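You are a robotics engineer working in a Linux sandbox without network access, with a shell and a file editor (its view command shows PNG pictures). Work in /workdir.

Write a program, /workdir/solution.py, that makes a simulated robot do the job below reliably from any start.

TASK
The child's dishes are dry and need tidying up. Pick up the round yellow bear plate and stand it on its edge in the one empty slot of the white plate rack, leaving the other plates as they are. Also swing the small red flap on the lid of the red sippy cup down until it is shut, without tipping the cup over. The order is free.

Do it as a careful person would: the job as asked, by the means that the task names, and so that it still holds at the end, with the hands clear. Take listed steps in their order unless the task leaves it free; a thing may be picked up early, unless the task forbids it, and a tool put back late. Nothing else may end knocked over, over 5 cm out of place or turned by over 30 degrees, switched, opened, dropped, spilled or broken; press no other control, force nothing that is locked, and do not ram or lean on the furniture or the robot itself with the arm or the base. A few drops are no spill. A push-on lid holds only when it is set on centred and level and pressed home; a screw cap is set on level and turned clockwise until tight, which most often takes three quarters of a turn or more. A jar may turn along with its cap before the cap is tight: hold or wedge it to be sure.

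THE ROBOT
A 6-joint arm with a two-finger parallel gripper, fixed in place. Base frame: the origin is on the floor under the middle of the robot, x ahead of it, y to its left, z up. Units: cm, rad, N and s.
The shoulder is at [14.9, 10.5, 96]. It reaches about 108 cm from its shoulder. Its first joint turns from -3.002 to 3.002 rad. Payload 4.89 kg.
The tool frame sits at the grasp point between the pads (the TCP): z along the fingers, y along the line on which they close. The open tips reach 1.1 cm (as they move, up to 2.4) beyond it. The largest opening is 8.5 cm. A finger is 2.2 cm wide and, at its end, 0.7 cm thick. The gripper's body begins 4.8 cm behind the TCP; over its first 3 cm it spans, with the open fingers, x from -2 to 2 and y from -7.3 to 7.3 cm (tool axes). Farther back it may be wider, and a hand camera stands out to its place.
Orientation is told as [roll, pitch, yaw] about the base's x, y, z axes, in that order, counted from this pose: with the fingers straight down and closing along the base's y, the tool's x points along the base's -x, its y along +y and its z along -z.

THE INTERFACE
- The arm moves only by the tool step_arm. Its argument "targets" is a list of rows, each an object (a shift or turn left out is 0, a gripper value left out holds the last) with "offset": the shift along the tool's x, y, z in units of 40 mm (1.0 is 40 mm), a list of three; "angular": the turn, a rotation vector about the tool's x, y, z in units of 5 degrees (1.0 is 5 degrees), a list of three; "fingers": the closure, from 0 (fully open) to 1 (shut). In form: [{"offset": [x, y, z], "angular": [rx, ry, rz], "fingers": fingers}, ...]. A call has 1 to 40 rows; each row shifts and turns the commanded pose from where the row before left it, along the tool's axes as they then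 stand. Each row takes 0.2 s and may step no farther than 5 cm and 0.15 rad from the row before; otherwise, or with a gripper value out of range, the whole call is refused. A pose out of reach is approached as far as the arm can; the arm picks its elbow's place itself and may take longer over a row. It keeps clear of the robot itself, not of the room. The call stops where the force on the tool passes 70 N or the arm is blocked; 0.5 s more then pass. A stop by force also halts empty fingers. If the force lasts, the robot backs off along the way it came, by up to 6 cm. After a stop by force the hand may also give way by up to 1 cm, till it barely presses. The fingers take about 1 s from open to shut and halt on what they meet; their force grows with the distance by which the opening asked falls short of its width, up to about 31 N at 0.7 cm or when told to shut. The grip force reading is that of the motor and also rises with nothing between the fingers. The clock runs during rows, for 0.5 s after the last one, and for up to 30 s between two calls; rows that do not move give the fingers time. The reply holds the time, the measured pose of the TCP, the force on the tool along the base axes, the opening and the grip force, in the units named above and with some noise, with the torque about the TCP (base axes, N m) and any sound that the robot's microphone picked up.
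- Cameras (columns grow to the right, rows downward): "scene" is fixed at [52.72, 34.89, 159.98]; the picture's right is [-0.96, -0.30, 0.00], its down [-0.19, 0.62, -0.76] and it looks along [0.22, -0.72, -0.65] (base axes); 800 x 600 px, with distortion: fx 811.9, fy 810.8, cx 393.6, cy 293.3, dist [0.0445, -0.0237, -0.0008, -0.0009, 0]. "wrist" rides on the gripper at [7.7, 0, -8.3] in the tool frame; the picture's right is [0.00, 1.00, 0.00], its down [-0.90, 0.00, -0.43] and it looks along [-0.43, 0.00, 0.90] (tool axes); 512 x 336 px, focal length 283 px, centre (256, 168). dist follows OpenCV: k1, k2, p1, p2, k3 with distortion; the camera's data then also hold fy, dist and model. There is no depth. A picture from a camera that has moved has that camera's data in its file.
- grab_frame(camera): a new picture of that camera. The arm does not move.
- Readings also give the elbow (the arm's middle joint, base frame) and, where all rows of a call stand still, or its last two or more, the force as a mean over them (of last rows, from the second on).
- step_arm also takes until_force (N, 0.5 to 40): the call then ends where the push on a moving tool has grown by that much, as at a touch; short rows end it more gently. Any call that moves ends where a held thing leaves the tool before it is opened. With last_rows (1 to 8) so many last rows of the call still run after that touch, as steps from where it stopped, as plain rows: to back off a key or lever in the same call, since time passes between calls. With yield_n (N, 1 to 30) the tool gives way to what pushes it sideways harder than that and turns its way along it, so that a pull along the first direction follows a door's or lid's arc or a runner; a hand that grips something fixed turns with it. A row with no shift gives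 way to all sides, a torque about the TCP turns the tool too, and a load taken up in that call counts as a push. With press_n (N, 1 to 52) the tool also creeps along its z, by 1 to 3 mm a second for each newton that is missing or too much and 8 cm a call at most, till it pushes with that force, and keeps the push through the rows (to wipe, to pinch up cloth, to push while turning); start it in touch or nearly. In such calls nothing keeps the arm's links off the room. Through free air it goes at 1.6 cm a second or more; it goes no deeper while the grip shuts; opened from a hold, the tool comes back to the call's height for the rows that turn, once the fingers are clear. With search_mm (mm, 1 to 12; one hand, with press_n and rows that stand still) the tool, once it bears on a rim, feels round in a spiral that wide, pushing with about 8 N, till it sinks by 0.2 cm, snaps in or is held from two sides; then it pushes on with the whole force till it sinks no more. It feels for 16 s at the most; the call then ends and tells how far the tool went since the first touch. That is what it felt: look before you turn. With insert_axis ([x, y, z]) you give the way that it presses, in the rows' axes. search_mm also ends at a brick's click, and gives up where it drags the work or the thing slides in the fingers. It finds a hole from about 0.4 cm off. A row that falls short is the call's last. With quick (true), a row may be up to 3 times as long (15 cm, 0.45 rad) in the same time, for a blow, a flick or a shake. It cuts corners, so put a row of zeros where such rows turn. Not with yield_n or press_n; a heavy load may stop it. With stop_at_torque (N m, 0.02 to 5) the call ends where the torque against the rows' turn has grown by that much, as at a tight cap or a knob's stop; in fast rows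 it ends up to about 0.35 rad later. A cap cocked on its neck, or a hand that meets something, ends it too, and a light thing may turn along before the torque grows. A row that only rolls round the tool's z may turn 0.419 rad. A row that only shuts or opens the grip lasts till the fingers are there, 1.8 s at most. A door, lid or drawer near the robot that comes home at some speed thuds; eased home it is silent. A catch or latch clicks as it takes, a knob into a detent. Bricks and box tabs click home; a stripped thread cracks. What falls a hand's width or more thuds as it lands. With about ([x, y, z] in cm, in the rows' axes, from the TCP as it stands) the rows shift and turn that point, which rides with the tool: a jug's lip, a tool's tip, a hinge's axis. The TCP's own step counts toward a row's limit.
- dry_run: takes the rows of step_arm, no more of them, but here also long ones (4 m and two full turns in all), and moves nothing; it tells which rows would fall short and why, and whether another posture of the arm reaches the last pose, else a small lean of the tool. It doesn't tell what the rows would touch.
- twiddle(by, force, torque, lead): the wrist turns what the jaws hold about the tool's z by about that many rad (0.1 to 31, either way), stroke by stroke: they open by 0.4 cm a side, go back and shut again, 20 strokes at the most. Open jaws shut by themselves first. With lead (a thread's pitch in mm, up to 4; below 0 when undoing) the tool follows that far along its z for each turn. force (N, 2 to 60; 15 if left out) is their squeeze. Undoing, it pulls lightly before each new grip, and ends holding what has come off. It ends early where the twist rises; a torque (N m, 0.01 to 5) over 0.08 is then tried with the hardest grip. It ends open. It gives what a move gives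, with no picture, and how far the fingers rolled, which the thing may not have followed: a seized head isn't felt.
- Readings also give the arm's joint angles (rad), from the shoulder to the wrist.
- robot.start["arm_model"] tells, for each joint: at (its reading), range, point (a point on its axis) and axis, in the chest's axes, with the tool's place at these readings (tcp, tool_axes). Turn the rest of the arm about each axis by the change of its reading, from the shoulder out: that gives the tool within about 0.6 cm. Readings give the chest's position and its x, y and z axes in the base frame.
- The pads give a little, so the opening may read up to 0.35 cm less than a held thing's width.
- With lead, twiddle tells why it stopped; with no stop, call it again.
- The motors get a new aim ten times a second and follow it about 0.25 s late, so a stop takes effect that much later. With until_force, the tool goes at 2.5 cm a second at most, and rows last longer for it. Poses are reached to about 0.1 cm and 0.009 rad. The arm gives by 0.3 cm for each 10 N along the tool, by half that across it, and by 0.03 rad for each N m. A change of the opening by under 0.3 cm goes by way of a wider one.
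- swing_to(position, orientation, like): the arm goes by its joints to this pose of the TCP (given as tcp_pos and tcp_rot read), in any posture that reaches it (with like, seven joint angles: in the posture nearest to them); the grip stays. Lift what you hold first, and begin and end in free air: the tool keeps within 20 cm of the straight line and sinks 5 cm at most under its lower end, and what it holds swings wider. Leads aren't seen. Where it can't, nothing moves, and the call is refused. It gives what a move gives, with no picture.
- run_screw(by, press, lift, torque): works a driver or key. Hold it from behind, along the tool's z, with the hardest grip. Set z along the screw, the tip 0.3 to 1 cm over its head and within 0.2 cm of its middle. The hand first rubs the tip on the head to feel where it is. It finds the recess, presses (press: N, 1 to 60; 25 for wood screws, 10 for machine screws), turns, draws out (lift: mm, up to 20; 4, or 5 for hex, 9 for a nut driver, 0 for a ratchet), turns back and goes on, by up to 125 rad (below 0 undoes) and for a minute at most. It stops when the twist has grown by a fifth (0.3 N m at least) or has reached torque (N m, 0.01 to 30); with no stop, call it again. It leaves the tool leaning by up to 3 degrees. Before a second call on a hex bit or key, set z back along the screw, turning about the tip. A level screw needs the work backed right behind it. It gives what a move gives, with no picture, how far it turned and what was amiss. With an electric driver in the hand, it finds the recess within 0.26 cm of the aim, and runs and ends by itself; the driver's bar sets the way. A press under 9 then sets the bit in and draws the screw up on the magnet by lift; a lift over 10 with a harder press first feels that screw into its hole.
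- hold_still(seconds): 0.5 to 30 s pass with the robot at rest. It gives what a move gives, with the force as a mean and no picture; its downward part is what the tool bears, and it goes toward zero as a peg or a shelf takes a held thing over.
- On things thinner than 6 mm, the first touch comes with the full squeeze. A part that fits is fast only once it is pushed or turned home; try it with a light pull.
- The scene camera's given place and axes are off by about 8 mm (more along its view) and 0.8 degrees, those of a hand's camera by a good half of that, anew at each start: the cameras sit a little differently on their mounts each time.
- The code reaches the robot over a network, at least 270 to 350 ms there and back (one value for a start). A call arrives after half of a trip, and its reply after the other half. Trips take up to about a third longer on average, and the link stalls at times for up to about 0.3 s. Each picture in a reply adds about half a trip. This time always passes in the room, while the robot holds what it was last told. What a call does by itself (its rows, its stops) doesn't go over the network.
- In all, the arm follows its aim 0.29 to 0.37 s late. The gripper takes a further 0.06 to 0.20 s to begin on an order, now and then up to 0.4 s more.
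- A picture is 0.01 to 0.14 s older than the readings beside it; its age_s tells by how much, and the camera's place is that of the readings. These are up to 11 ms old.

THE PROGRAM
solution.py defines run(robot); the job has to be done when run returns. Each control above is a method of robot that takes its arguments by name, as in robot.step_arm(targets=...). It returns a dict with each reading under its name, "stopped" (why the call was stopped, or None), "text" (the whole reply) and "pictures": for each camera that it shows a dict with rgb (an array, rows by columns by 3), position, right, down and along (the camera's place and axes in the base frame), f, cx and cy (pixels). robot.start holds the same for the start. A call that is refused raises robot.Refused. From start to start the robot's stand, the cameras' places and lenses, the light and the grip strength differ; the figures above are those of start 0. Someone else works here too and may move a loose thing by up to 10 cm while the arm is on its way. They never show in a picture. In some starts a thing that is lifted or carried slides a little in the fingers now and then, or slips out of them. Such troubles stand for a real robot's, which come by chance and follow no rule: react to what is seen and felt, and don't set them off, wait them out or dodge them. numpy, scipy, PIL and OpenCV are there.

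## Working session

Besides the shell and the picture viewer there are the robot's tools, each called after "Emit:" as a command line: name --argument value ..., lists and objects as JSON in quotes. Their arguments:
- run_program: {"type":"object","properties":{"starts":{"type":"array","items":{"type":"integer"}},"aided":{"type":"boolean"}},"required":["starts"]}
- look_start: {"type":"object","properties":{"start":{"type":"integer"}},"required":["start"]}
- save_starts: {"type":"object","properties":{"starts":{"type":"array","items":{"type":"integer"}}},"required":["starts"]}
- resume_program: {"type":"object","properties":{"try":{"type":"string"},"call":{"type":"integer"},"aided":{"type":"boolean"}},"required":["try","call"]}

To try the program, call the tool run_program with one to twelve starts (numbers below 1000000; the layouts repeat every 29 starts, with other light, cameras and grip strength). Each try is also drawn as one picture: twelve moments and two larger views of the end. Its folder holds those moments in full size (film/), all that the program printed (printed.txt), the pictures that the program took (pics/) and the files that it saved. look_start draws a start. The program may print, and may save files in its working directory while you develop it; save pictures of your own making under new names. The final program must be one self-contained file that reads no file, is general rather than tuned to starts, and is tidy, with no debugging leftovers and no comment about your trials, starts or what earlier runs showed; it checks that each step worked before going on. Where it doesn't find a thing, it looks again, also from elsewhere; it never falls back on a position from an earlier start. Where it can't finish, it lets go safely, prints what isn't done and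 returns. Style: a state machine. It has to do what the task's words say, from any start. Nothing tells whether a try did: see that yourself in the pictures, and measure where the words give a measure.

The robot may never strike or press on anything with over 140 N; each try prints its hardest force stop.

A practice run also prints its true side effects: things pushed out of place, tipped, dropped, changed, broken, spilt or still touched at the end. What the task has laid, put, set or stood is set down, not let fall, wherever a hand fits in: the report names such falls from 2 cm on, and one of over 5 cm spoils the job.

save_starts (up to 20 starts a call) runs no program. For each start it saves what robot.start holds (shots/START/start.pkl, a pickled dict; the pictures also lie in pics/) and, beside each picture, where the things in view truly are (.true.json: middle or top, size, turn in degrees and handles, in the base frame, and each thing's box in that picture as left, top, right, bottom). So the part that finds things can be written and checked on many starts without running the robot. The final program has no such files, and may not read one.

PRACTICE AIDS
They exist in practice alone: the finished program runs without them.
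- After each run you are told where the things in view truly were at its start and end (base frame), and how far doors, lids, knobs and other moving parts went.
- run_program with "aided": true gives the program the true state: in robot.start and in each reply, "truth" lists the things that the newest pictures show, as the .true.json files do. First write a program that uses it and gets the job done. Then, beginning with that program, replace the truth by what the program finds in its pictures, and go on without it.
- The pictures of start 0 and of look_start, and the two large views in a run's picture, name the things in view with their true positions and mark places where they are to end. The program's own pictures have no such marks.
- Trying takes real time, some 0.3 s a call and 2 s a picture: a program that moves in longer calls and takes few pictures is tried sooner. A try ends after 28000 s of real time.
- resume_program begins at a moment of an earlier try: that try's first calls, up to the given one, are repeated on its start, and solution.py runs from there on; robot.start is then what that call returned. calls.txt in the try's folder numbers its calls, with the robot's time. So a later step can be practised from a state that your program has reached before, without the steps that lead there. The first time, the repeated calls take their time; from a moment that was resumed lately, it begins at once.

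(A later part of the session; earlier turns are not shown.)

```bash
cd /workdir && cut -c1-260 runs/012_start12/moves.txt | head -84; echo ======; cut -c1-200 runs/012_start39/moves.txt | head -12
```

```text
SURVEY
   1 pic {'camera': 'scene'}
      TRUTH yellow bear plate [ 89.  -16.   89.9] -90.0 0 None
      TRUTH front plate rack slot [ 74.7 -35.9  89.7] -90.0 None None
      TRUTH sippy cup flap [ 76.6  -2.6 100.1] None None 110.0
   2 16  [61.14, -7.49, 144.25] F [0.3, -0.2, -0.3] w 8.53 t 5.1   REACH
WITHDRAW
   3 8 15 [61.04, -7.47, 144.31] F [-0.5, 0.1, 0.4] w 8.53 t 6.4   REACH
   4 8  [60.8, -7.45, 144.54] F [-0.8, -0.9, 0.0] w 8.53 t 7.5   REACH
   -> SURVEY cpu 0.0 plate None slot None cup None flap None grasp None
SURVEY
   5 pic {'camera': 'scene'}
   6 4  [58.27, -11.58, 131.8] F [0.6, -0.4, 0.0] w 8.53 t 11.7   
   7 pic {'camera': 'wrist'}
      TRUTH sippy cup lid [76.8 -2.6 95.1] -86.0 0 None
   -> MEASURE_SLOT cpu 3.0 plate (array([ 88.64, -16.28,  90.04]), array([-0.,  0.,  1.]), np.float64(1.0)) slot (array([ 74.47, -36.28,  87.89]), np.float64(-0.5), np.float64(0.82)) cup (array([77.92, -2.4 , 97.35]), 96, np.float64(0.95)) flap None grasp None
MEASURE_SLOT
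   8 12  [59.68, -31.46, 111.87] F [0.8, 0.0, 0.1] w 8.53 t 16.8   
   9 pic {'camera': 'wrist'}
   10 12  [63.27, -36.17, 112.86] F [1.1, 1.5, 0.8] w 8.53 t 20.7   
   11 pic {'camera': 'wrist'}
   12 12  [60.04, -38.79, 111.27] F [-0.3, 0.0, -0.6] w 8.53 t 24.6   
   13 pic {'camera': 'wrist'}
   -> PLAN_GRASP cpu 0.2 plate (array([ 88.64, -16.28,  90.04]), array([-0.,  0.,  1.]), np.float64(1.0)) slot (array([ 74.71, -35.91,  88.09]), np.float64(-0.3), np.float64(0.86)) cup (array([77.92, -2.4 , 97.35]), 96, np.float64(0.95)) flap None grasp None
PLAN_GRASP
   14 13  [73.59, -20.08, 115.13] F [-0.6, 0.5, -0.6] w 8.53 t 28.8   
   15 pic {'camera': 'wrist'}
   16 3  [73.68, -12.49, 115.14] F [0.5, -0.5, 0.3] w 8.53 t 30.9   
   17 pic {'camera': 'wrist'}
   18 dry every row is in reach
   -> APPROACH cpu 2.4 plate (array([ 88.67, -16.02,  90.06]), array([-0.01, -0.  ,  1.  ]), np.float64(0.98)) slot (array([ 74.71, -35.91,  88.09]), np.float64(-0.3), np.float64(0.86)) cup (array([76.76, -2.5 , 98.91]), 92, np.float64(0.88)) flap None grasp (
APPROACH
   19 11  [71.7, -14.07, 107.27] F [0.4, 0.2, -0.7] w 3.28 t 37.1   
   20 pic {'camera': 'wrist'}
   21 pic {'camera': 'scene'}
   22 4 4 [76.83, -14.82, 94.64] F [-0.2, 0.4, -0.8] w 3.28 t 44.9   
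   23 pic {'camera': 'wrist'}
   -> GRIP cpu 0.5 plate (array([ 88.67, -16.02,  90.06]), array([-0.01, -0.  ,  1.  ]), np.float64(0.98)) slot (array([ 74.71, -35.91,  88.09]), np.float64(-0.3), np.float64(0.86)) cup (array([74.71, -3.77, 98.25]), 96, np.float64(0.98)) flap None grasp (-6, 
GRIP
   24 4 4 [76.8, -14.82, 92.77] F [1.2, 0.2, 0.2] w 3.28 t 47.2   
   25 8 3 [76.73, -14.81, 92.02] F [-1.3, 0.3, 0.4] w 3.28 t 49.6 stopped in row 8: the force on the tool changed by as much a  
   26 1  [76.81, -14.81, 92.23] F [0.2, 0.1, 0.4] w 3.28 t 50.8   
   27 11 8 [81.01, -15.22, 92.28] F [-1.0, 0.3, -1.1] w 3.28 t 54.0   
   28 1  [80.68, -15.06, 91.66] F [-0.3, 1.4, 0.9] w 1.75 t 56.0   
   29 1  [80.25, -15.18, 91.36] F [2.6, 0.8, 1.0] w 0.77 t 57.2   
   30 1  [80.24, -15.16, 91.49] F [3.9, 0.2, 1.7] w 0.46 t 58.8   
   31 pic {'camera': 'wrist'}
      TRUTH yellow bear plate [ 90.1 -16.4  90. ] -91.0 1 None
   -> LIFT cpu 0.5 plate (array([ 89.79, -16.57,  90.  ]), array([-0.03, -0.02,  1.  ]), np.float64(0.63)) slot (array([ 74.71, -35.91,  88.09]), np.float64(-0.3), np.float64(0.86)) cup (array([74.71, -3.77, 98.25]), 96, np.float64(0.98)) flap None grasp (-6, 
LIFT
   32 20  [80.17, -15.34, 103.44] F [1.3, 0.9, -1.7] w 0.46 t 64.7   
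   33 16  [71.99, -11.82, 123.5] F [-0.4, -0.9, -3.2] w 0.46 t 68.9   
   34 36  [71.84, -11.85, 123.71] F [0.2, 0.3, -3.5] w 0.46 t 77.1   
   -> CHECK_SLOT cpu 0.0 plate (array([ 73.43, -11.36, 114.08]), array([-1.  ,  0.04,  0.02]), np.float64(0.63)) slot (array([ 74.71, -35.91,  88.09]), np.float64(-0.3), np.float64(0.86)) cup (array([74.71, -3.77, 98.25]), 96, np.float64(0.98)) flap None grasp
CHECK_SLOT
   35 14  [61.83, -36.38, 125.7] F [0.2, -1.1, -3.6] w 0.46 t 80.9   
   36 pic {'camera': 'wrist'}
   37 14  [56.65, -36.66, 125.87] F [0.4, -0.1, -2.1] w 0.46 t 85.9   
   38 pic {'camera': 'wrist'}
   -> PUT_BACK cpu 1.2 plate (array([ 58.46, -35.97, 116.4 ]), array([-1.,  0., -0.]), np.float64(0.66)) slot None cup (array([74.71, -3.77, 98.25]), 96, np.float64(0.98)) flap None grasp (-6, 1, 1.3)
PUT_BACK
   39 1  [56.66, -36.66, 125.87] F [-0.1, -0.2, -3.5] w 0.46 t 88.0   
   40 40  [71.86, -11.78, 123.56] F [-0.5, 0.2, -3.9] w 0.39 t 97.1   
   41 22  [79.11, -14.54, 108.06] F [0.0, -0.3, -2.7] w 0.39 t 102.5   
   42 pic {'camera': 'wrist'}
      TRUTH yellow bear plate [ 84.1 -15.2  98.4] -96.0 52 None
   43 7 8 [79.11, -14.53, 104.8] F [-1.8, 0.4, 0.6] w 0.39 t 105.7   
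   44 24 8 [78.96, -14.59, 92.93] F [0.2, 0.3, -1.8] w 0.39 t 111.7   
   -> WITHDRAW cpu 0.5 plate (array([ 88.7 , -15.97,  90.32]), array([ 0.05, -0.06,  1.  ]), np.float64(0.66)) slot None cup (array([74.71, -3.77, 98.25]), 96, np.float64(0.98)) flap None grasp (-6, 1, 1.3)
WITHDRAW
   45 1  [79.06, -14.57, 92.95] F [1.0, 0.6, -2.6] w 1.19 t 113.8   
   46 7 15 [73.82, -14.04, 97.63] F [1.0, 0.4, 0.0] w 1.19 t 117.6   
   47 4  [68.83, -13.94, 103.39] F [-0.6, 1.0, -0.8] w 1.19 t 119.4   
   -> SURVEY cpu 0.0 plate (array([ 83.63, -15.44,  98.99]), array([ 0.77, -0.15,  0.62]), np.float64(0.66)) slot None cup (array([74.71, -3.77, 98.25]), 96, np.float64(0.98)) flap None grasp (-6, 1, 1.3)
SURVEY
   48 pic {'camera': 'scene'}
      TRUTH yellow bear plate [ 89.4 -15.8  89.9] -91.0 0 None
   49 13  [66.7, -19.2, 143.91] F [-0.8, 0.1, 0.0] w 8.5 t 125.3   REACH
WITHDRAW
   50 7 15 [66.38, -19.14, 144.22] F [0.3, 1.1, 0.5] w 8.5 t 126.5   REACH
   51 8  [66.07, -19.07, 144.48] F [-0.2, 0.7, 0.3] w 8.5 t 127.7   REACH
   -> SURVEY cpu 0.0 plate None slot None cup (array([74.71, -3.77, 98.25]), 96, np.float64(0.98)) flap None grasp (-6, 1, 1.3)
SURVEY
   52 pic {'camera': 'scene'}
======
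SURVEY
   1 pic {'camera': 'scene'}
      TRUTH yellow bear plate [ 94.  -11.   89.9] -90.0 0 None
      TRUTH front plate rack slot [ 79.7 -30.9  89.7] -90.0 None None
      TRUTH sippy cup flap [ 81.6   2.4 100.1] None None 110.0
      TRUTH sippy cup lid [81.8  2.4 95.1] -86.0 0 None
   2 20  [12.26, -18.55, 134.79] F [-0.1, 0.0, 0.9] w 8.55 t 5.1   REACH
WITHDRAW
   3 7 15 [11.36, -18.45, 141.74] F [-0.6, 0.1, -1.0] w 8.55 t 8.9   
   4 4  [10.58, -18.54, 142.78] F [-0.5, -1.0, 0.2] w 8.55 t 10.1   REACH
   -> SURVEY cpu 0.0 plate None slot None cup None flap None grasp None
SURVEY
```

```bash
cd /workdir && ls && cat build.sh && wc -l src/* && cat src/a_base.py src/b_plate.py
```

```text
ba.py
build.sh
cal0.py
clean.py
data.py
e1.py
e2.py
e3.py
e4.py
e5.py
e6.py
e7.py
kin.py
lib.py
mk.sh
moves.txt
pics
runs
shots
solution.py
src
start0
tmp
tools.py
tv.py
#!/bin/bash
cd /workdir; cat src/a_base.py src/b_plate.py src/c_rack.py src/d_cup.py src/e_arm.py src/f_job.py > clean.py
if [ "$1" = final ]; then cp clean.py solution.py; else cat clean.py src/z_dev.py $1 > solution.py; fi
python -c "import ast;ast.parse(open('solution.py').read())"
  248 src/a_base.py
   99 src/b_plate.py
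   67 src/c_rack.py
   97 src/d_cup.py
  169 src/e_arm.py
  365 src/f_job.py
   42 src/z_dev.py
 1087 total
"""Stand the yellow bear plate in the rack's empty slot and shut the sippy cup's flap.

Lengths are in cm, forces in N, and angles in degrees unless a name says otherwise.
"""
from collections import Counter
from dataclasses import dataclass
from enum import Enum, auto

import cv2
import numpy as np
from scipy.interpolate import CubicSpline
from scipy.ndimage import gaussian_filter1d, map_coordinates
from scipy.optimize import least_squares
from scipy.spatial import ConvexHull, cKDTree
from scipy.spatial.transform import Rotation

X, Y, Z = np.eye(3)

# The robot. What belongs to the hand is given in the tool's axes.
SHOULDER = np.array([14.9, 10.5, 96.0])
ARM_REACH = 108.0
FINGERS_DOWN = np.diag([-1.0, 1.0, -1.0])
FULL_OPENING = 8.5
FINGER_TIP = 2.35
FINGER_WIDTH = 2.2
CAMERA_PLACE = np.array([7.7, 0.0, -8.3])
CAMERA_AXES = np.array([[0.0, 1.0, 0.0], [-0.903, 0.0, -0.429], [-0.429, 0.0, 0.903]]).T
HAND_BALLS = np.array([  # x, y, z, radius
    (0, -1.5, 1, 1.3), (0, 1.5, 1, 1.3), (0, -2.5, -2.3, 2), (0, 2.5, -2.3, 2), (0, -4.2, -6.3, 2), (0, 4.2, -6.3, 2),
    (0, 0, -9, 3.8), (0, 0, -14, 3.8), (0, 0, -19, 4.5), (0, 0, -24, 6), (-3.8, 0, -10, 2), (7.4, 0, -9.7, 2.4)])

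# The plate: a flat floor with a straight wall that rises to the rim.
PLATE_RADIUS = 9.43
PLATE_FOOT_RADIUS = 7.3
PLATE_DEPTH = 2.1
PLATE_WALL_SLOPE = 42.0

# The rack: M-shaped wires; half of one as (sideways, height over the counter).
WIRE_SHAPE = [(0, 8.4), (1.2, 8.6), (2.1, 9.2), (2.65, 10.2), (2.85, 11.5), (2.9, 13), (3.2, 14.3),
              (4.3, 14.85), (5.2, 14.5), (6.2, 13.7), (7.0, 12.4), (7.4, 11), (7.5, 9)]
WIRE_PITCH = 4.3
WIRE_WIDTH = 0.55
RACK_SLOTS = 5
SEAT_HEIGHT = 11.1  # of the middle of a plate that stands in a slot

# The cup, from the middle of the grey disc on its lid, with x the way in which the flap shuts.
CUP_HEIGHT = 9.9
CUP_RADIUS = 4.4
CUP_HANDLE_REACH = 7.0
LID_DISC_RADIUS = 3.35
FLAP_HINGE = np.array([0.76, 0.0, 0.67])
FLAP_BOXES = [((-0.27, 2.08), (-1.3, 1.3), (0.0, 0.35)), ((2.08, 2.6), (-0.7, 0.7), (0.0, 0.08))]
FLAP_SHUT_ANGLE = 8.0

# The grip on the plate's wall.
GRIP_OPENING = 3.2
TIP_ON_GROUND = 0.45  # height of the lower pad's edge when its finger touches the ground
CARRY_TILT = 90.0 - PLATE_WALL_SLOPE  # of the plate when the fingers point straight down

MAX_VISITS = 6  # of any one state


# ---------------------------------------------------------------- geometry

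def unit(vector):
    return np.asarray(vector, float) / np.linalg.norm(vector)


def turn(axis, degrees):
    return Rotation.from_rotvec(unit(axis) * np.radians(degrees)).as_matrix()


def heading(degrees):
    return turn(Z, degrees) @ X


def bearing(vector):
    return np.degrees(np.arctan2(vector[1], vector[0]))


def angle_between(a, b):
    return np.degrees(np.arccos(np.clip(unit(a) @ unit(b), -1, 1)))


def plane_axes(normal):
    first = unit(np.cross(normal, np.eye(3)[np.argmin(np.abs(normal))]))
    return first, np.cross(normal, first)


def circle(centre, normal, radius, count):
    first, second = plane_axes(normal)
    angles = np.linspace(0, 2 * np.pi, count, endpoint=False)[:, None]
    return centre + radius * (np.cos(angles) * first + np.sin(angles) * second)


def eased(count):
    """Shares of a way that begin and end slowly."""
    return (1 - np.cos(np.linspace(0, np.pi, count + 1)[1:])) / 2


def within_reach(point):
    return np.linalg.norm(point - SHOULDER) < ARM_REACH + 10


@dataclass
class Pose:
    at: np.ndarray
    axes: np.ndarray

    def shifted(self, shift):
        return Pose(self.at + shift, self.axes)

    def turned(self, rotation, about):
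        return Pose(about + rotation @ (self.at - about), rotation @ self.axes)

    def backed_off(self, distance):
        return self.shifted(-distance * self.axes[:, 2])

    def rotation_to(self, other):
        return Rotation.from_matrix(self.axes.T @ other.axes).as_rotvec()

    def toward(self, other, share):
        return Pose(self.at + share * (other.at - self.at),
                    self.axes @ Rotation.from_rotvec(share * self.rotation_to(other)).as_matrix())


# ---------------------------------------------------------------- pictures

def grey_gain(picture):
    """The gain for each colour that makes a picture's bright greys neutral."""
    pixels = np.float32(picture['rgb'][::3, ::3]).reshape(-1, 3)
    gain = np.ones(3, np.float32)
    for tolerance in (0.3, 0.15, 0.08):
        scaled = pixels * gain
        top = scaled.max(1)
        grey = (pixels.max(1) < 248) & (top > 110) & (top - scaled.min(1) < tolerance * top)
        if grey.sum() > 200:
            gain = np.median(pixels[grey].mean(1, keepdims=True) / pixels[grey], axis=0)
    return gain


class View:
    """A picture as maps of colour, with its camera.

    `mount` is the camera's error on its mount: a shift and a rotation vector in its own axes.
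    """

    def __init__(self, picture, gain, mount):
        self.mount = mount
        self.given_origin = np.array(picture['position'], float)
        axes = np.column_stack([picture['right'], picture['down'], picture['along']])
        self.given_axes = Rotation.from_matrix(axes).as_matrix()
        self.focal = np.array([picture['f'], picture.get('fy', picture['f'])])
        self.centre = np.array([picture['cx'], picture['cy']])
        rgb = np.float32(picture['rgb'])
        if picture.get('dist') is not None:
            lens = np.vstack([np.column_stack([np.diag(self.focal), self.centre]), Z])
            rgb = cv2.undistort(rgb, lens, np.array(picture['dist'], float))
        headroom = np.clip((255 - rgb.max(2, keepdims=True)) / 12, 0, 1)
        rgb = cv2.GaussianBlur(rgb * (1 + headroom * (gain - 1)), (0, 0), 0.7)
        red, green, blue = cv2.split(rgb)
        self.size = np.array(red.shape[::-1])
        self.light = rgb.max(2) + 15
        self.yellow = (green - blue - 0.75 * np.maximum(red - green, 0)) / self.light
        self.orange = np.minimum(red - green, green - blue) / self.light
        self.red = (red - green - np.abs(green - blue)) / self.light
        self.mint = np.minimum(green - (red + blue) / 2, green - red) / self.light
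        self.warm = np.clip(np.minimum(red - blue, 3 * (green - blue)) / self.light, 0, 0.5)

    def pose(self, mount=None):
        mount = self.mount if mount is None else mount
        return (self.given_origin + self.given_axes @ mount[:3],
                self.given_axes @ Rotation.from_rotvec(mount[3:]).as_matrix())

    def project(self, points, mount=None):
        origin, axes = self.pose(mount)
        local = (points - origin) @ axes
        return local[..., :2] / np.maximum(local[..., 2:], 1e-3) * self.focal + self.centre

    def pixels_per_cm(self, points):
        origin, axes = self.pose()
        return self.focal[0] / np.maximum((points - origin) @ axes[:, 2], 1e-3)

    def at_depth(self, pixel, depth):
        origin, axes = self.pose()
        return origin + np.multiply.outer(depth, axes @ np.append((pixel - self.centre) / self.focal, 1))

    def at_height(self, pixel, height):
        origin = self.pose()[0]
        ray = self.at_depth(pixel, 1.0) - origin
        return origin + np.multiply.outer((height - origin[2]) / min(ray[2], -1e-3), ray)

    def shows(self, pixels):
        return np.all((pixels >= 0) & (pixels <= self.size - 1), axis=-1)


def sample(image, pixels):
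    return map_coordinates(image, [pixels[..., 1], pixels[..., 0]], order=1, cval=0.0)


def blobs(mask, min_area):
    """Each patch of a mask, as its middle and the mask of its pixels."""
    count, labels, stats, middles = cv2.connectedComponentsWithStats(np.uint8(mask))
    return [(middles[i], labels == i) for i in range(1, count) if stats[i, cv2.CC_STAT_AREA] >= min_area]


def fit_curve(views, curve, detect, start, prior, reaches, fit_mount=False):
    """Move a model curve onto the lines that the pictures show.

    curve(values) gives the curve's points, detect(view, points, lines) scores each pixel on the
    lines that cross the curve, prior holds how far each value may be off, and reaches how far
    to search in each round. Returns the values, the mount and the share of the curve seen.
    """
    count = len(start)
    values = np.r_[start, views[0].mount] if fit_mount else np.array(start, float)
    expected = np.r_[start, np.zeros(6)][:len(values)]
    spread = np.r_[prior, [0.35] * 3, [0.008] * 3][:len(values)]

    def drawn(view, values):
        return view.project(curve(values[:count]), values[count:] if fit_mount else None)

    def misses(values):
        return np.concatenate([np.sum((drawn(view, values)[seen] - found) * across, axis=1)
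                               for view, seen, found, across in matches])

    for reach in reaches:
        matches = []
        for view in views:
            points, pixels = curve(values[:count]), drawn(view, values)
            along = np.gradient(pixels, axis=0)
            across = along[:, ::-1] * [1, -1] / (np.linalg.norm(along, axis=1, keepdims=True) + 1e-9)
            span = np.clip(reach * np.median(view.pixels_per_cm(points)), 2.0, 60.0)
            steps = np.arange(-np.ceil(span) - 10, np.ceil(span) + 10.1, 0.5)
            score = detect(view, points, pixels[:, None] + steps[:, None] * across[:, None])
            score = np.where(np.abs(steps) <= span, score * (1 - 0.5 * (steps / span) ** 2), 0)
            best = score.argmax(1)
            seen = (score.max(1) > 0) & view.shows(pixels)
            matches.append((view, seen, (pixels + steps[best, None] * across)[seen], across[seen]))
        if sum(match[1].sum() for match in matches) < 12:
            return values[:count], views[0].mount, 0.0

        def cost(values):
            miss = misses(values) / max(1.0, span / 6)
            return np.r_[np.sign(miss) * np.sqrt(np.log1p(miss ** 2)), 1.5 * (values - expected) / spread]

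        values = least_squares(cost, values, x_scale=spread, max_nfev=15).x
    share = np.sum(np.abs(misses(values)) < 1.5) / (len(views) * len(points))
    return values[:count], values[count:] if fit_mount else views[0].mount, share


# ---------------------------------------------------------------- seeing the plate

@dataclass
class Plate:
    centre: np.ndarray  # of the rim's circle
    normal: np.ndarray  # out of the plate's face
    share: float = 0.0  # of the rim that was seen

    @property
    def tilt(self):
        return angle_between(self.normal, Z)

    def outline(self):
        return np.vstack([circle(self.centre, self.normal, PLATE_RADIUS, 36),
                          circle(self.centre - PLATE_DEPTH * self.normal, self.normal, PLATE_FOOT_RADIUS, 36)])

    def carried(self, old, new):
        """The plate after the hand that holds it went from one pose to another."""
        rotation = new.axes @ old.axes.T
        return Plate(new.at + rotation @ (self.centre - old.at), rotation @ self.normal, self.share)


def best_seen(things, least_share):
    return max((thing for thing in things if thing and thing.share > least_share),
               key=lambda thing: thing.share, default=None)


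def rim_edge(view, points, lines):
    """Score where yellow ends, going outward."""
    middle = view.project(points.mean(0))
    outward = np.sign(np.sum((lines[:, -1] - lines[:, 0]) * (lines[:, 0] + lines[:, -1] - 2 * middle), axis=1))
    yellow = sample(view.yellow, lines)
    before, after = np.roll(yellow, 7, axis=1), np.roll(yellow, -7, axis=1)
    inner = np.where(outward[:, None] > 0, before, after)
    outer = np.where(outward[:, None] > 0, after, before)
    light = sample(view.light, lines)
    fall = -outward[:, None] * gaussian_filter1d(np.maximum(yellow, 0) * light, 2, axis=1, order=1)
    is_edge = (inner > 0.05) & (outer < 0.6 * inner) & view.shows(lines)
    return np.where(is_edge, np.maximum(fall, 0), 0)


def fit_plate(views, guess, reach=1.5, lean=0.3):
    """Refine a guess of the plate; `lean` (rad) is how far its normal may be off."""
    first, second = plane_axes(guess.normal)
    rim = circle(np.zeros(3), guess.normal, PLATE_RADIUS, 120)

    def tipped(values):
        return Rotation.from_rotvec(values[3] * first + values[4] * second).as_matrix()

    values, _, share = fit_curve(views, lambda v: v[:3] + rim @ tipped(v).T, rim_edge,
                                 np.r_[guess.centre, 0, 0], [3 * reach] * 3 + [lean] * 2,
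                                 [reach, reach / 2, 0.4, 0.25])
    return Plate(values[:3], tipped(values) @ guess.normal, share)


def find_bears(view):
    """Orange patches on yellow, each as its middle and its radius in pixels."""
    bears = []
    for threshold in (0.28, 0.22, 0.16):
        orange = cv2.morphologyEx(np.uint8(view.orange > threshold), cv2.MORPH_CLOSE, np.ones((5, 5)))
        for middle, patch in blobs(orange, 100):
            radius = np.sqrt(patch.sum() / np.pi)
            if any(np.linalg.norm(middle - other) < size and radius < 1.3 * size for other, size in bears):
                continue
            gap = cv2.distanceTransform(np.uint8(~patch), cv2.DIST_L2, 3)
            around = (gap > 0.3 * radius) & (gap < 0.7 * radius)
            if around.any() and np.mean((view.yellow[around] > 0.05) & (view.orange[around] < threshold)) > 0.6:
                bears.append((middle, radius))
    return bears


def guess_plates(view, bear, normals):
    """The likeliest plates about a bear, among those that face one of these ways."""
    middle, radius = bear
    yellow = np.clip(view.yellow, 0, 0.12)
    places = view.at_depth(middle, view.focal[0] / radius * np.geomspace(1.5, 4.5, 45))
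    guesses = []
    for normal in normals:
        if normal @ unit(view.pose()[0] - places[0]) > 0.2:
            centres = places + 0.8 * PLATE_DEPTH * normal
            inside, outside = (sample(yellow, view.project(centres[:, None] + circle(0, normal, size, 40)))
                               for size in (PLATE_RADIUS - 1, PLATE_RADIUS + 1))
            contrast = (inside - outside).mean(1)
            guesses.append((contrast.max(), Plate(centres[contrast.argmax()], normal)))
    guesses.sort(key=lambda guess: -guess[0])
    return [plate for contrast, plate in guesses[:6] if contrast > 0.03 and within_reach(plate.centre)]


def find_plate(views):
    """Find a bear with a round yellow rim about it: lying level or, failing that, at any tilt."""
    bears = [(view, bear) for view in views for bear in find_bears(view)]
    level = [fit_plate(views, guess, 2.0, 0.01) for view, bear in bears for guess in guess_plates(view, bear, [Z])]
    if best_seen(level, 0.85):
        return best_seen(level, 0.85)
    normals = [turn(Z, way) @ turn(Y, tilt) @ Z for tilt in range(10, 91, 16) for way in range(0, 360, 15)]
    tilted = [fit_plate(views, guess, 2.0) for view, bear in bears for guess in guess_plates(view, bear, normals)]
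    return best_seen(level + tilted, 0.55)
```

```bash
cd /workdir && cat src/c_rack.py src/d_cup.py
```

```text
# ---------------------------------------------------------------- seeing the rack

@dataclass
class Slot:
    origin: np.ndarray  # on the counter, under the middle of the slot
    yaw: float          # of the way across the slot, from its front wire to its back wire
    share: float = 0.0  # of the wires that was seen

    def place(self, local):
        return self.origin + np.asarray(local, float) @ turn(Z, self.yaw).T

    def outline(self):
        """Points on the rack, taken to hold a plate in every slot behind this one."""
        corners = [(x, y, 2.5) for x in np.arange(-4, RACK_SLOTS * WIRE_PITCH, 1.5) for y in (-8.5, 8.5)]
        plates = [circle(np.array([slot * WIRE_PITCH - 1.2, 0, SEAT_HEIGHT]), X, PLATE_RADIUS + 0.4, 36)
                  for slot in range(1, RACK_SLOTS + 1)]
        return self.place(np.vstack(slot_wires(30) + plates + [corners]))


def slot_wires(count=60):
    """The front and the back wire of a slot, in the slot's own axes."""
    half = np.array(WIRE_SHAPE, float)
    knots = np.vstack([half[:0:-1] * [-1, 1], half])
    run = np.r_[0, np.cumsum(np.linalg.norm(np.diff(knots, axis=0), axis=1))]
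    wire = CubicSpline(run, knots)(np.linspace(0, run[-1], count))
    return [np.column_stack([np.full(count, side * WIRE_PITCH / 2), wire[::side]]) for side in (-1, 1)]


def wire_ridge(view, points, lines):
    """Score where a pale wire crosses the warm colour of a plate."""
    warm = sample(view.warm, lines)
    slope = gaussian_filter1d(warm, 1.5, axis=1, order=1)
    half = int(round(np.median(view.pixels_per_cm(points)) * WIRE_WIDTH))
    edges = np.minimum(-np.roll(slope, half, axis=1), np.roll(slope, -half, axis=1))
    flanks = np.minimum(np.roll(warm, half + 4, axis=1), np.roll(warm, -half - 4, axis=1))
    return np.where(flanks - warm > 0.06, np.maximum(edges, 0), 0)


def fit_slot(views, guess, reach=1.2, rise=2.0, fit_mount=False):
    """Refine a guess of the slot; `rise` is how far its height may be off."""
    wires = np.vstack(slot_wires())
    values, mount, share = fit_curve(views, lambda v: v[:3] + wires @ turn(Z, v[3]).T, wire_ridge,
                                     np.r_[guess.origin, guess.yaw], [3, 3, rise, 10],
                                     [reach, reach / 2, 0.4, 0.25], fit_mount)
    return Slot(values[:3], values[3], share), mount


def find_slot(view, counter):
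    """Find two neighbouring wires with no plate between them, on a counter of about this height."""
    thin = cv2.morphologyEx(view.warm, cv2.MORPH_BLACKHAT, cv2.getStructuringElement(cv2.MORPH_ELLIPSE, (13, 13)))
    thin = np.clip(thin - 0.05, 0, 0.15)
    rows, columns = np.nonzero(thin[::2, ::2] > 0.08)
    if not len(rows):
        return None
    thin = cv2.GaussianBlur(thin, (0, 0), 1.2)
    dip = np.array([WIRE_PITCH / 2, *WIRE_SHAPE[0]])
    wires = np.vstack(slot_wires(25)) - dip
    guesses = []
    for height in counter + np.array([-2.0, 0.0, 2.0]):
        dips = np.array([view.at_height(pixel, height + dip[2]) for pixel in 2 * np.column_stack([columns, rows])])
        for yaw in range(-48, 49, 8):
            score = sample(thin, view.project(dips[:, None] + wires @ turn(Z, yaw).T)).mean(1)
            guesses.append((score.max(), Slot(dips[score.argmax()] - turn(Z, yaw) @ dip, yaw)))
    guesses.sort(key=lambda guess: -guess[0])
    return best_seen([fit_slot([view], guess)[0] for _, guess in guesses[:4] if within_reach(guess.origin)], 0.45)


# ---------------------------------------------------------------- seeing the cup

@dataclass
class Cup:
    top: np.ndarray     # the middle of the lid's disc
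    handles: float      # the bearing of one handle; the other is opposite
    share: float = 0.0  # of the disc's edge that was seen

    def outline(self):
        depths = np.arange(0.5, CUP_HEIGHT, 1.5)
        body = [circle(self.top - depth * Z, Z, CUP_RADIUS, 20) for depth in depths]
        handles = [self.top - depth * Z + side * CUP_HANDLE_REACH * heading(self.handles)
                   for depth in depths[1:-1] for side in (-1, 1)]
        return np.vstack(body + handles + [circle(self.top + 2.8 * Z, Z, 1.5, 8)])


@dataclass
class Flap:
    hinge: np.ndarray
    yaw: float    # of the way in which it shuts
    angle: float  # 0 when shut


def dark_line(view, points, lines):
    """Score a thin dark line, as runs round the lid's disc."""
    shade = np.log(sample(view.light, lines) + 1)
    return np.maximum(gaussian_filter1d(shade, 2.5, axis=1, order=2) - 0.001, 0)


def fit_cup(views, guess, rise=2.0):
    """Refine a guess of the cup; `rise` is how far its height may be off."""
    edge = circle(np.zeros(3), Z, LID_DISC_RADIUS, 60)
    top, _, share = fit_curve(views, lambda v: v + edge, dark_line, guess.top, [2, 2, rise], [0.5, 0.3, 0.2])
    return Cup(top, guess.handles, share)


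def find_cup(view, grounds):
    """Find a red patch on a grey disc within a mint ring, on a cup that stands at one of these heights."""
    mint = np.clip(view.mint, 0, 0.04) / 0.04
    steps = np.arange(-3, 3.01, 0.3)
    shifts = np.stack(np.meshgrid(steps, steps, [0.0]), axis=-1).reshape(-1, 3)
    guesses = []
    for middle, patch in blobs(view.red > 0.35, 15):
        for place in view.at_height(middle, grounds + CUP_HEIGHT + 1):
            if within_reach(place) and 0.5 < patch.sum() / view.pixels_per_cm(place) ** 2 < 12:
                tops = place - Z + shifts
                ring, disc = (sample(mint, view.project(tops[:, None] + circle(0, Z, radius, 24))).mean(1)
                              for radius in (LID_DISC_RADIUS + 0.5, LID_DISC_RADIUS - 0.5))
                guesses.append(((ring - disc).max(), tops[(ring - disc).argmax()]))
    contrast, top = max(guesses, key=lambda guess: guess[0], default=(0, None))
    if contrast < 0.3:
        return None
    bows = np.array([(side * reach, 0, -depth) for side in (-1, 1)
                     for reach, depth in ((5.4, 2.2), (6.0, 2.5), (6.5, 3.0), (6.6, 4.0), (6.6, 5.0))])
    handles = max(range(0, 180, 4), key=lambda yaw: sample(mint, view.project(top + bows @ turn(Z, yaw).T)).sum())
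    guess = Cup(top, handles)
    return best_seen([fit_cup([view], guess)], 0.6) or guess


def flap_outline(view, flap, pixels):
    """How much the flap covers each of these pixels."""
    axes = turn(Z, flap.yaw) @ turn(Y, -flap.angle)
    depth = np.full(len(pixels), -np.inf)
    for box in FLAP_BOXES:
        corners = np.stack(np.meshgrid(*box), axis=-1).reshape(-1, 3)
        hull = ConvexHull(view.project(flap.hinge + corners @ axes.T)).equations
        depth = np.maximum(depth, -(pixels @ hull[:, :2].T + hull[:, 2]).max(1))
    return 0.5 + 0.5 * np.tanh(depth)


def fit_flap(views, cup):
    """Find how the flap stands by matching its outline to the red on the lid; None if it doesn't match."""
    patches = []
    for view in views:
        room = np.vstack([circle(cup.top, Z, LID_DISC_RADIUS + 0.3, 16), circle(cup.top + 3.3 * Z, Z, 2.2, 8)])
        mask = np.zeros(view.red.shape, np.uint8)
        cv2.fillConvexPoly(mask, cv2.convexHull(np.int32(view.project(room))), 1)
        rows, columns = np.nonzero(mask[::2, ::2])
        patches.append((view, 2.0 * np.column_stack([columns, rows]),
                        np.clip((view.red[::2, ::2][rows, columns] - 0.28) / 0.15, 0, 1)))

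    def flap_at(values):
        return Flap(cup.top + turn(Z, values[0]) @ FLAP_HINGE + values[2:], values[0], values[1])

    def misses(values):
        flap = flap_at(values)
        return np.concatenate([flap_outline(view, flap, pixels) - red for view, pixels, red in patches]
                              + [values[2:] / 0.05])

    starts = [np.array([yaw, angle, 0, 0, 0.]) for yaw in range(0, 360, 20) for angle in range(0, 121, 20)]
    starts.sort(key=lambda values: np.sum(misses(values) ** 2))
    best = min((least_squares(misses, start, x_scale=[10, 10, 0.1, 0.1, 0.1], max_nfev=20)
                for start in starts[:3]), key=lambda fit: fit.cost)
    red_area = sum(red.sum() for _, _, red in patches)
    return flap_at(best.x) if 2 * best.cost < 0.4 * red_area else None
```

```bash
cd /workdir && cat src/e_arm.py src/z_dev.py
```

```text
# ---------------------------------------------------------------- moving

class Hindered(Exception):
    """A move that should have been free did not arrive."""


class Arm:
    def __init__(self, robot):
        self.robot = robot
        self.read(robot.start)

    def read(self, reply):
        self.pose = Pose(np.array(reply['tcp_pos'], float),
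                         Rotation.from_euler('xyz', reply['tcp_rot']).as_matrix() @ FINGERS_DOWN)
        self.opening = reply['width']

    def rows(self, path, step, swing):
        """Rows that lead through the path, each within `step` cm and `swing` rad."""
        rows, pose = [], self.pose
        for goal in path:
            shift, rotation = goal.at - pose.at, pose.rotation_to(goal)
            count = max(1, int(np.ceil(max(np.linalg.norm(shift) / step, np.linalg.norm(rotation) / swing))))
            rows += [{'offset': (shift @ pose.toward(goal, i / count).axes / count / 4).tolist(),
                      'angular': (np.degrees(rotation) / count / 5).tolist()} for i in range(count)]
            pose = goal
        return rows

    def can_follow(self, path):
        return 'would fall short' not in self.robot.dry_run(targets=self.rows(path, 100.0, 3.2))['text']

    def follow(self, path, step=4.0, opening=None, touch=None):
        """Follow a path, with `touch` (N) only till that force is met. True if the hand got to its end."""
        rows = self.rows(path, step, 0.14)
        if opening is not None:
            rows[0]['fingers'] = 1 - opening / FULL_OPENING
        options = {'until_force': touch} if touch else {}
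        for first in range(0, len(rows), 40):
            reply = self.robot.step_arm(targets=rows[first:first + 40], **options)
            self.read(reply)
            if reply['stopped']:
                return False
        return np.linalg.norm(self.pose.at - path[-1].at) < 1.0

    def go(self, path, **options):
        if not self.follow(path, **options):
            raise Hindered('the hand did not get through')

    def set_fingers(self, opening):
        self.read(self.robot.step_arm(targets=[{'fingers': 1 - opening / FULL_OPENING}]))

    @property
    def pinches_wall(self):
        return 0.12 < self.opening < 1.0


def camera_pose(eye, target, down):
    """The hand's pose from which its camera, at `eye`, looks at `target` with `down` low in the picture."""
    along = unit(target - eye)
    down = unit(down - along * (along @ down))
    axes = Rotation.from_matrix(np.column_stack([np.cross(down, along), down, along]) @ CAMERA_AXES.T).as_matrix()
    return Pose(eye - axes @ CAMERA_PLACE, axes)


def hand_clearance(obstacles, path):
    balls = np.array([pose.at + HAND_BALLS[:, :3] @ pose.axes.T for pose in path])
    return (obstacles.query(balls)[0] - HAND_BALLS[:, 3]).min()


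def wall_axes(inward, normal, side):
    """The hand's axes for pinching the wall where `inward` leads to the plate's middle.

    `side` is 1 for the camera on the hand's right and -1 for its left.
    """
    along = turn(np.cross(normal, inward), PLATE_WALL_SLOPE) @ inward
    across = side * np.cross(inward, normal)
    return np.column_stack([across, np.cross(along, across), along])


def carry_axes(yaw, tilt, side):
    """The hand's axes for holding the plate by its top, its face tilted toward the bearing `yaw`."""
    return turn(Z, yaw) @ turn(Y, tilt) @ wall_axes(X, Z, side)


def rocking(pose, plate, axes, ground):
    """Turn the hand to these axes with the plate's lowest edge just over the ground.

    A plate held level would pry itself out of the fingers; this way its far edge can rest.
    """
    path = []
    for share in np.linspace(0, 1, 21)[1:]:
        turned = pose.toward(Pose(pose.at, axes), share)
        moved = plate.carried(pose, turned)
        gap = 0.05 + 0.45 * min(1, moved.tilt / CARRY_TILT) ** 2
        path.append(turned.shifted((ground + gap - moved.outline()[:, 2].min()) * Z))
    return path


def over_slot(pose, plate, slot, ahead, height):
    """The hand's pose that holds the plate upright at this height, so far ahead of the slot."""
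    face = -heading(slot.yaw)
    upright = pose.turned(Rotation.align_vectors([face], [plate.normal])[0].as_matrix(), plate.centre)
    return upright.shifted(slot.place([-ahead - PLATE_DEPTH / 2 - 0.05, 0, height]) - plate.centre)


@dataclass
class Grasp:
    """A way to take the plate by its wall and bring it upright to the rack."""
    plate: Plate
    inward: np.ndarray
    side: int
    rise_first: float  # the higher, the more the hand rises before it goes sideways

    def pose(self, radius, height, opening=GRIP_OPENING):
        """The hand with its lower pad's edge at this radius and this height over the plate's underside."""
        axes = wall_axes(self.inward, self.plate.normal, self.side)
        edge = self.plate.centre - radius * self.inward + (height - PLATE_DEPTH) * self.plate.normal
        return Pose(edge - FINGER_TIP * axes[:, 2] - self.side * opening / 2 * axes[:, 1], axes)

    def beside(self, height):
        return self.pose(PLATE_RADIUS + 1.8, TIP_ON_GROUND + height)

    def around(self, height=0.2, opening=GRIP_OPENING):
        return self.pose(PLATE_FOOT_RADIUS - 0.4, TIP_ON_GROUND + height, opening)

    def hover(self):
        return self.beside(15.0).shifted(-5 * self.inward)

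    def route(self, pose, plate, slot):
        """From the grip on, as three paths: tip the plate up, lift it clear, turn it to face the rack's front."""
        ahead = self.inward + self.plate.normal * -self.inward[2]
        final_yaw = slot.yaw - 180 * self.side
        yaw = final_yaw + self.side * ((self.side * (bearing(ahead) - final_yaw) + 90) % 360 - 90)
        tilt = max(CARRY_TILT, self.plate.tilt)
        tipping = rocking(pose, plate, carry_axes(yaw, tilt, self.side), plate.outline()[:, 2].min())
        start = tipping[-1]
        flank = np.sign((plate.centre - slot.origin) @ heading(slot.yaw + 90))
        spot = slot.place([-3, 24 * flank, 35.5])
        spot[2] = max(spot[2], start.at[2] + 4)
        lifting = [start.shifted((spot - start.at) * [t ** self.rise_first, t ** self.rise_first, t])
                   for t in eased(16)]
        turning = [Pose(spot, carry_axes(yaw + t * (final_yaw - yaw), tilt + t * (90 - tilt), self.side))
                   for t in eased(36)]
        return tipping, lifting, turning


def ranked_grasps(plate, slot, obstacles):
    """The grasps that keep clear of the obstacles, best first, each with the main poses of its way."""
    ranked = []
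    for yaw in range(-180, 180, 6):
        inward = unit(np.cross(heading(yaw + 90), plate.normal) + 1e-6 * heading(yaw))
        for side, rise_first in ((1, 4.0), (-1, 4.0), (1, 1.3), (-1, 1.3)):
            grasp = Grasp(plate, inward, side, rise_first)
            grip = grasp.around(opening=0.5)
            if inward[2] > 0.05 or grip.axes[0, 2] < 0.25 * np.linalg.norm(grip.axes[:2, 2]) - 0.2 * -inward[2]:
                continue
            tipping, lifting, turning = grasp.route(grip, plate, slot)
            coming = [grasp.hover(), grasp.beside(8), grasp.beside(3), grasp.beside(0), grasp.around()]
            going = tipping[7::4] + lifting[3::2] + turning[5::6]
            rims = np.array([plate.carried(grip, pose).outline() for pose in going])
            clearance = min(hand_clearance(obstacles, coming + going), obstacles.query(rims)[0].min())
            merit = min(clearance, 2.5) - 0.012 * abs(bearing(grip.axes[:, 2])) - 6 * inward[2] + 0.1 * rise_first
            if clearance > 0.3:
                held = plate.carried(grip, turning[-1])
                seating = [over_slot(turning[-1], held, slot, 0, SEAT_HEIGHT + rise) for rise in (17, 0)]
                ranked.append((merit, grasp, coming + going + seating))
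    ranked.sort(key=lambda entry: -entry[0])
    return [entry[1:] for entry in ranked]


# ================= development wrapper (never part of the final file)
import pickle as _pk, time as _tm, traceback as _tb
np.set_printoptions(precision=2, suppress=True, linewidth=200)
class _Spy:
    def __init__(s, r):
        s.r = r; s.start = r.start; s.Refused = r.Refused; s.log = []; s.f = open('moves.txt', 'w', buffering=1); s.state = ''; s.T = {}
    def __getattr__(s, name):
        def call(**kw):
            rep = getattr(s.r, name)(**kw); s.log.append((s.state, rep))
            if name == 'step_arm':
                print('  ', len(s.log), len(kw['targets']), kw.get('until_force', ''), rep['tcp_pos'], 'F', rep['contact_force'], 'w', rep['width'], 't', rep['time_s'], (rep['stopped'] or '')[:60], rep.get('heard', ''), 'REACH' if 'reach' in rep['text'] else '', file=s.f)
            elif name == 'dry_run': print('  ', len(s.log), 'dry', rep['text'][:90], file=s.f)
            else:
                print('  ', len(s.log), 'pic', kw, file=s.f)
                for t in rep.get('truth', []):
                    n = t['name']
                    if n in ('yellow bear plate', 'sippy cup flap', 'front plate rack slot', 'sippy cup lid'):
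                        pos = np.array(t.get('centre', t.get('top')))
                        if n not in s.T or abs(pos - s.T[n]).max() > .15: print('      TRUTH', n, pos, t.get('yaw'), t.get('tilt'), t.get('now'), file=s.f)
                        s.T[n] = pos
            return rep
        return call
def _wrap(name):
    f = getattr(Job, name)
    def g(self):
        spy = self.robot; spy.state = name; print(name.upper(), file=spy.f); t = _tm.process_time()
        out = f(self)
        p = self.plate and (self.held_plate() if self.grip_pose else self.plate)
        print('   ->', out and out.name, 'cpu %.1f' % (_tm.process_time() - t), 'plate', p and (p.centre - p.normal, p.normal, round(p.share, 2)), 'slot', self.slot and (self.slot.origin, round(self.slot.yaw, 1), round(self.slot.share, 2)),
              'cup', self.cup and (self.cup.top, self.cup.handles, round(self.cup.share, 2)), 'flap', self.flap and np.array([self.flap.yaw, self.flap.angle]),
              'grasp', self.grasp and (round(bearing(self.grasp.inward)), self.grasp.side, self.grasp.rise_first), file=spy.f)
        return out
    setattr(Job, name, g)
for _s in State: _wrap(_s.name.lower())
def run(robot):
    spy = _Spy(robot); job = Job(spy)
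    try:
        if 'prepare' in globals(): prepare(job)
        job.run()
    finally: _pk.dump(spy.log, open('log.pkl', 'wb'))
```

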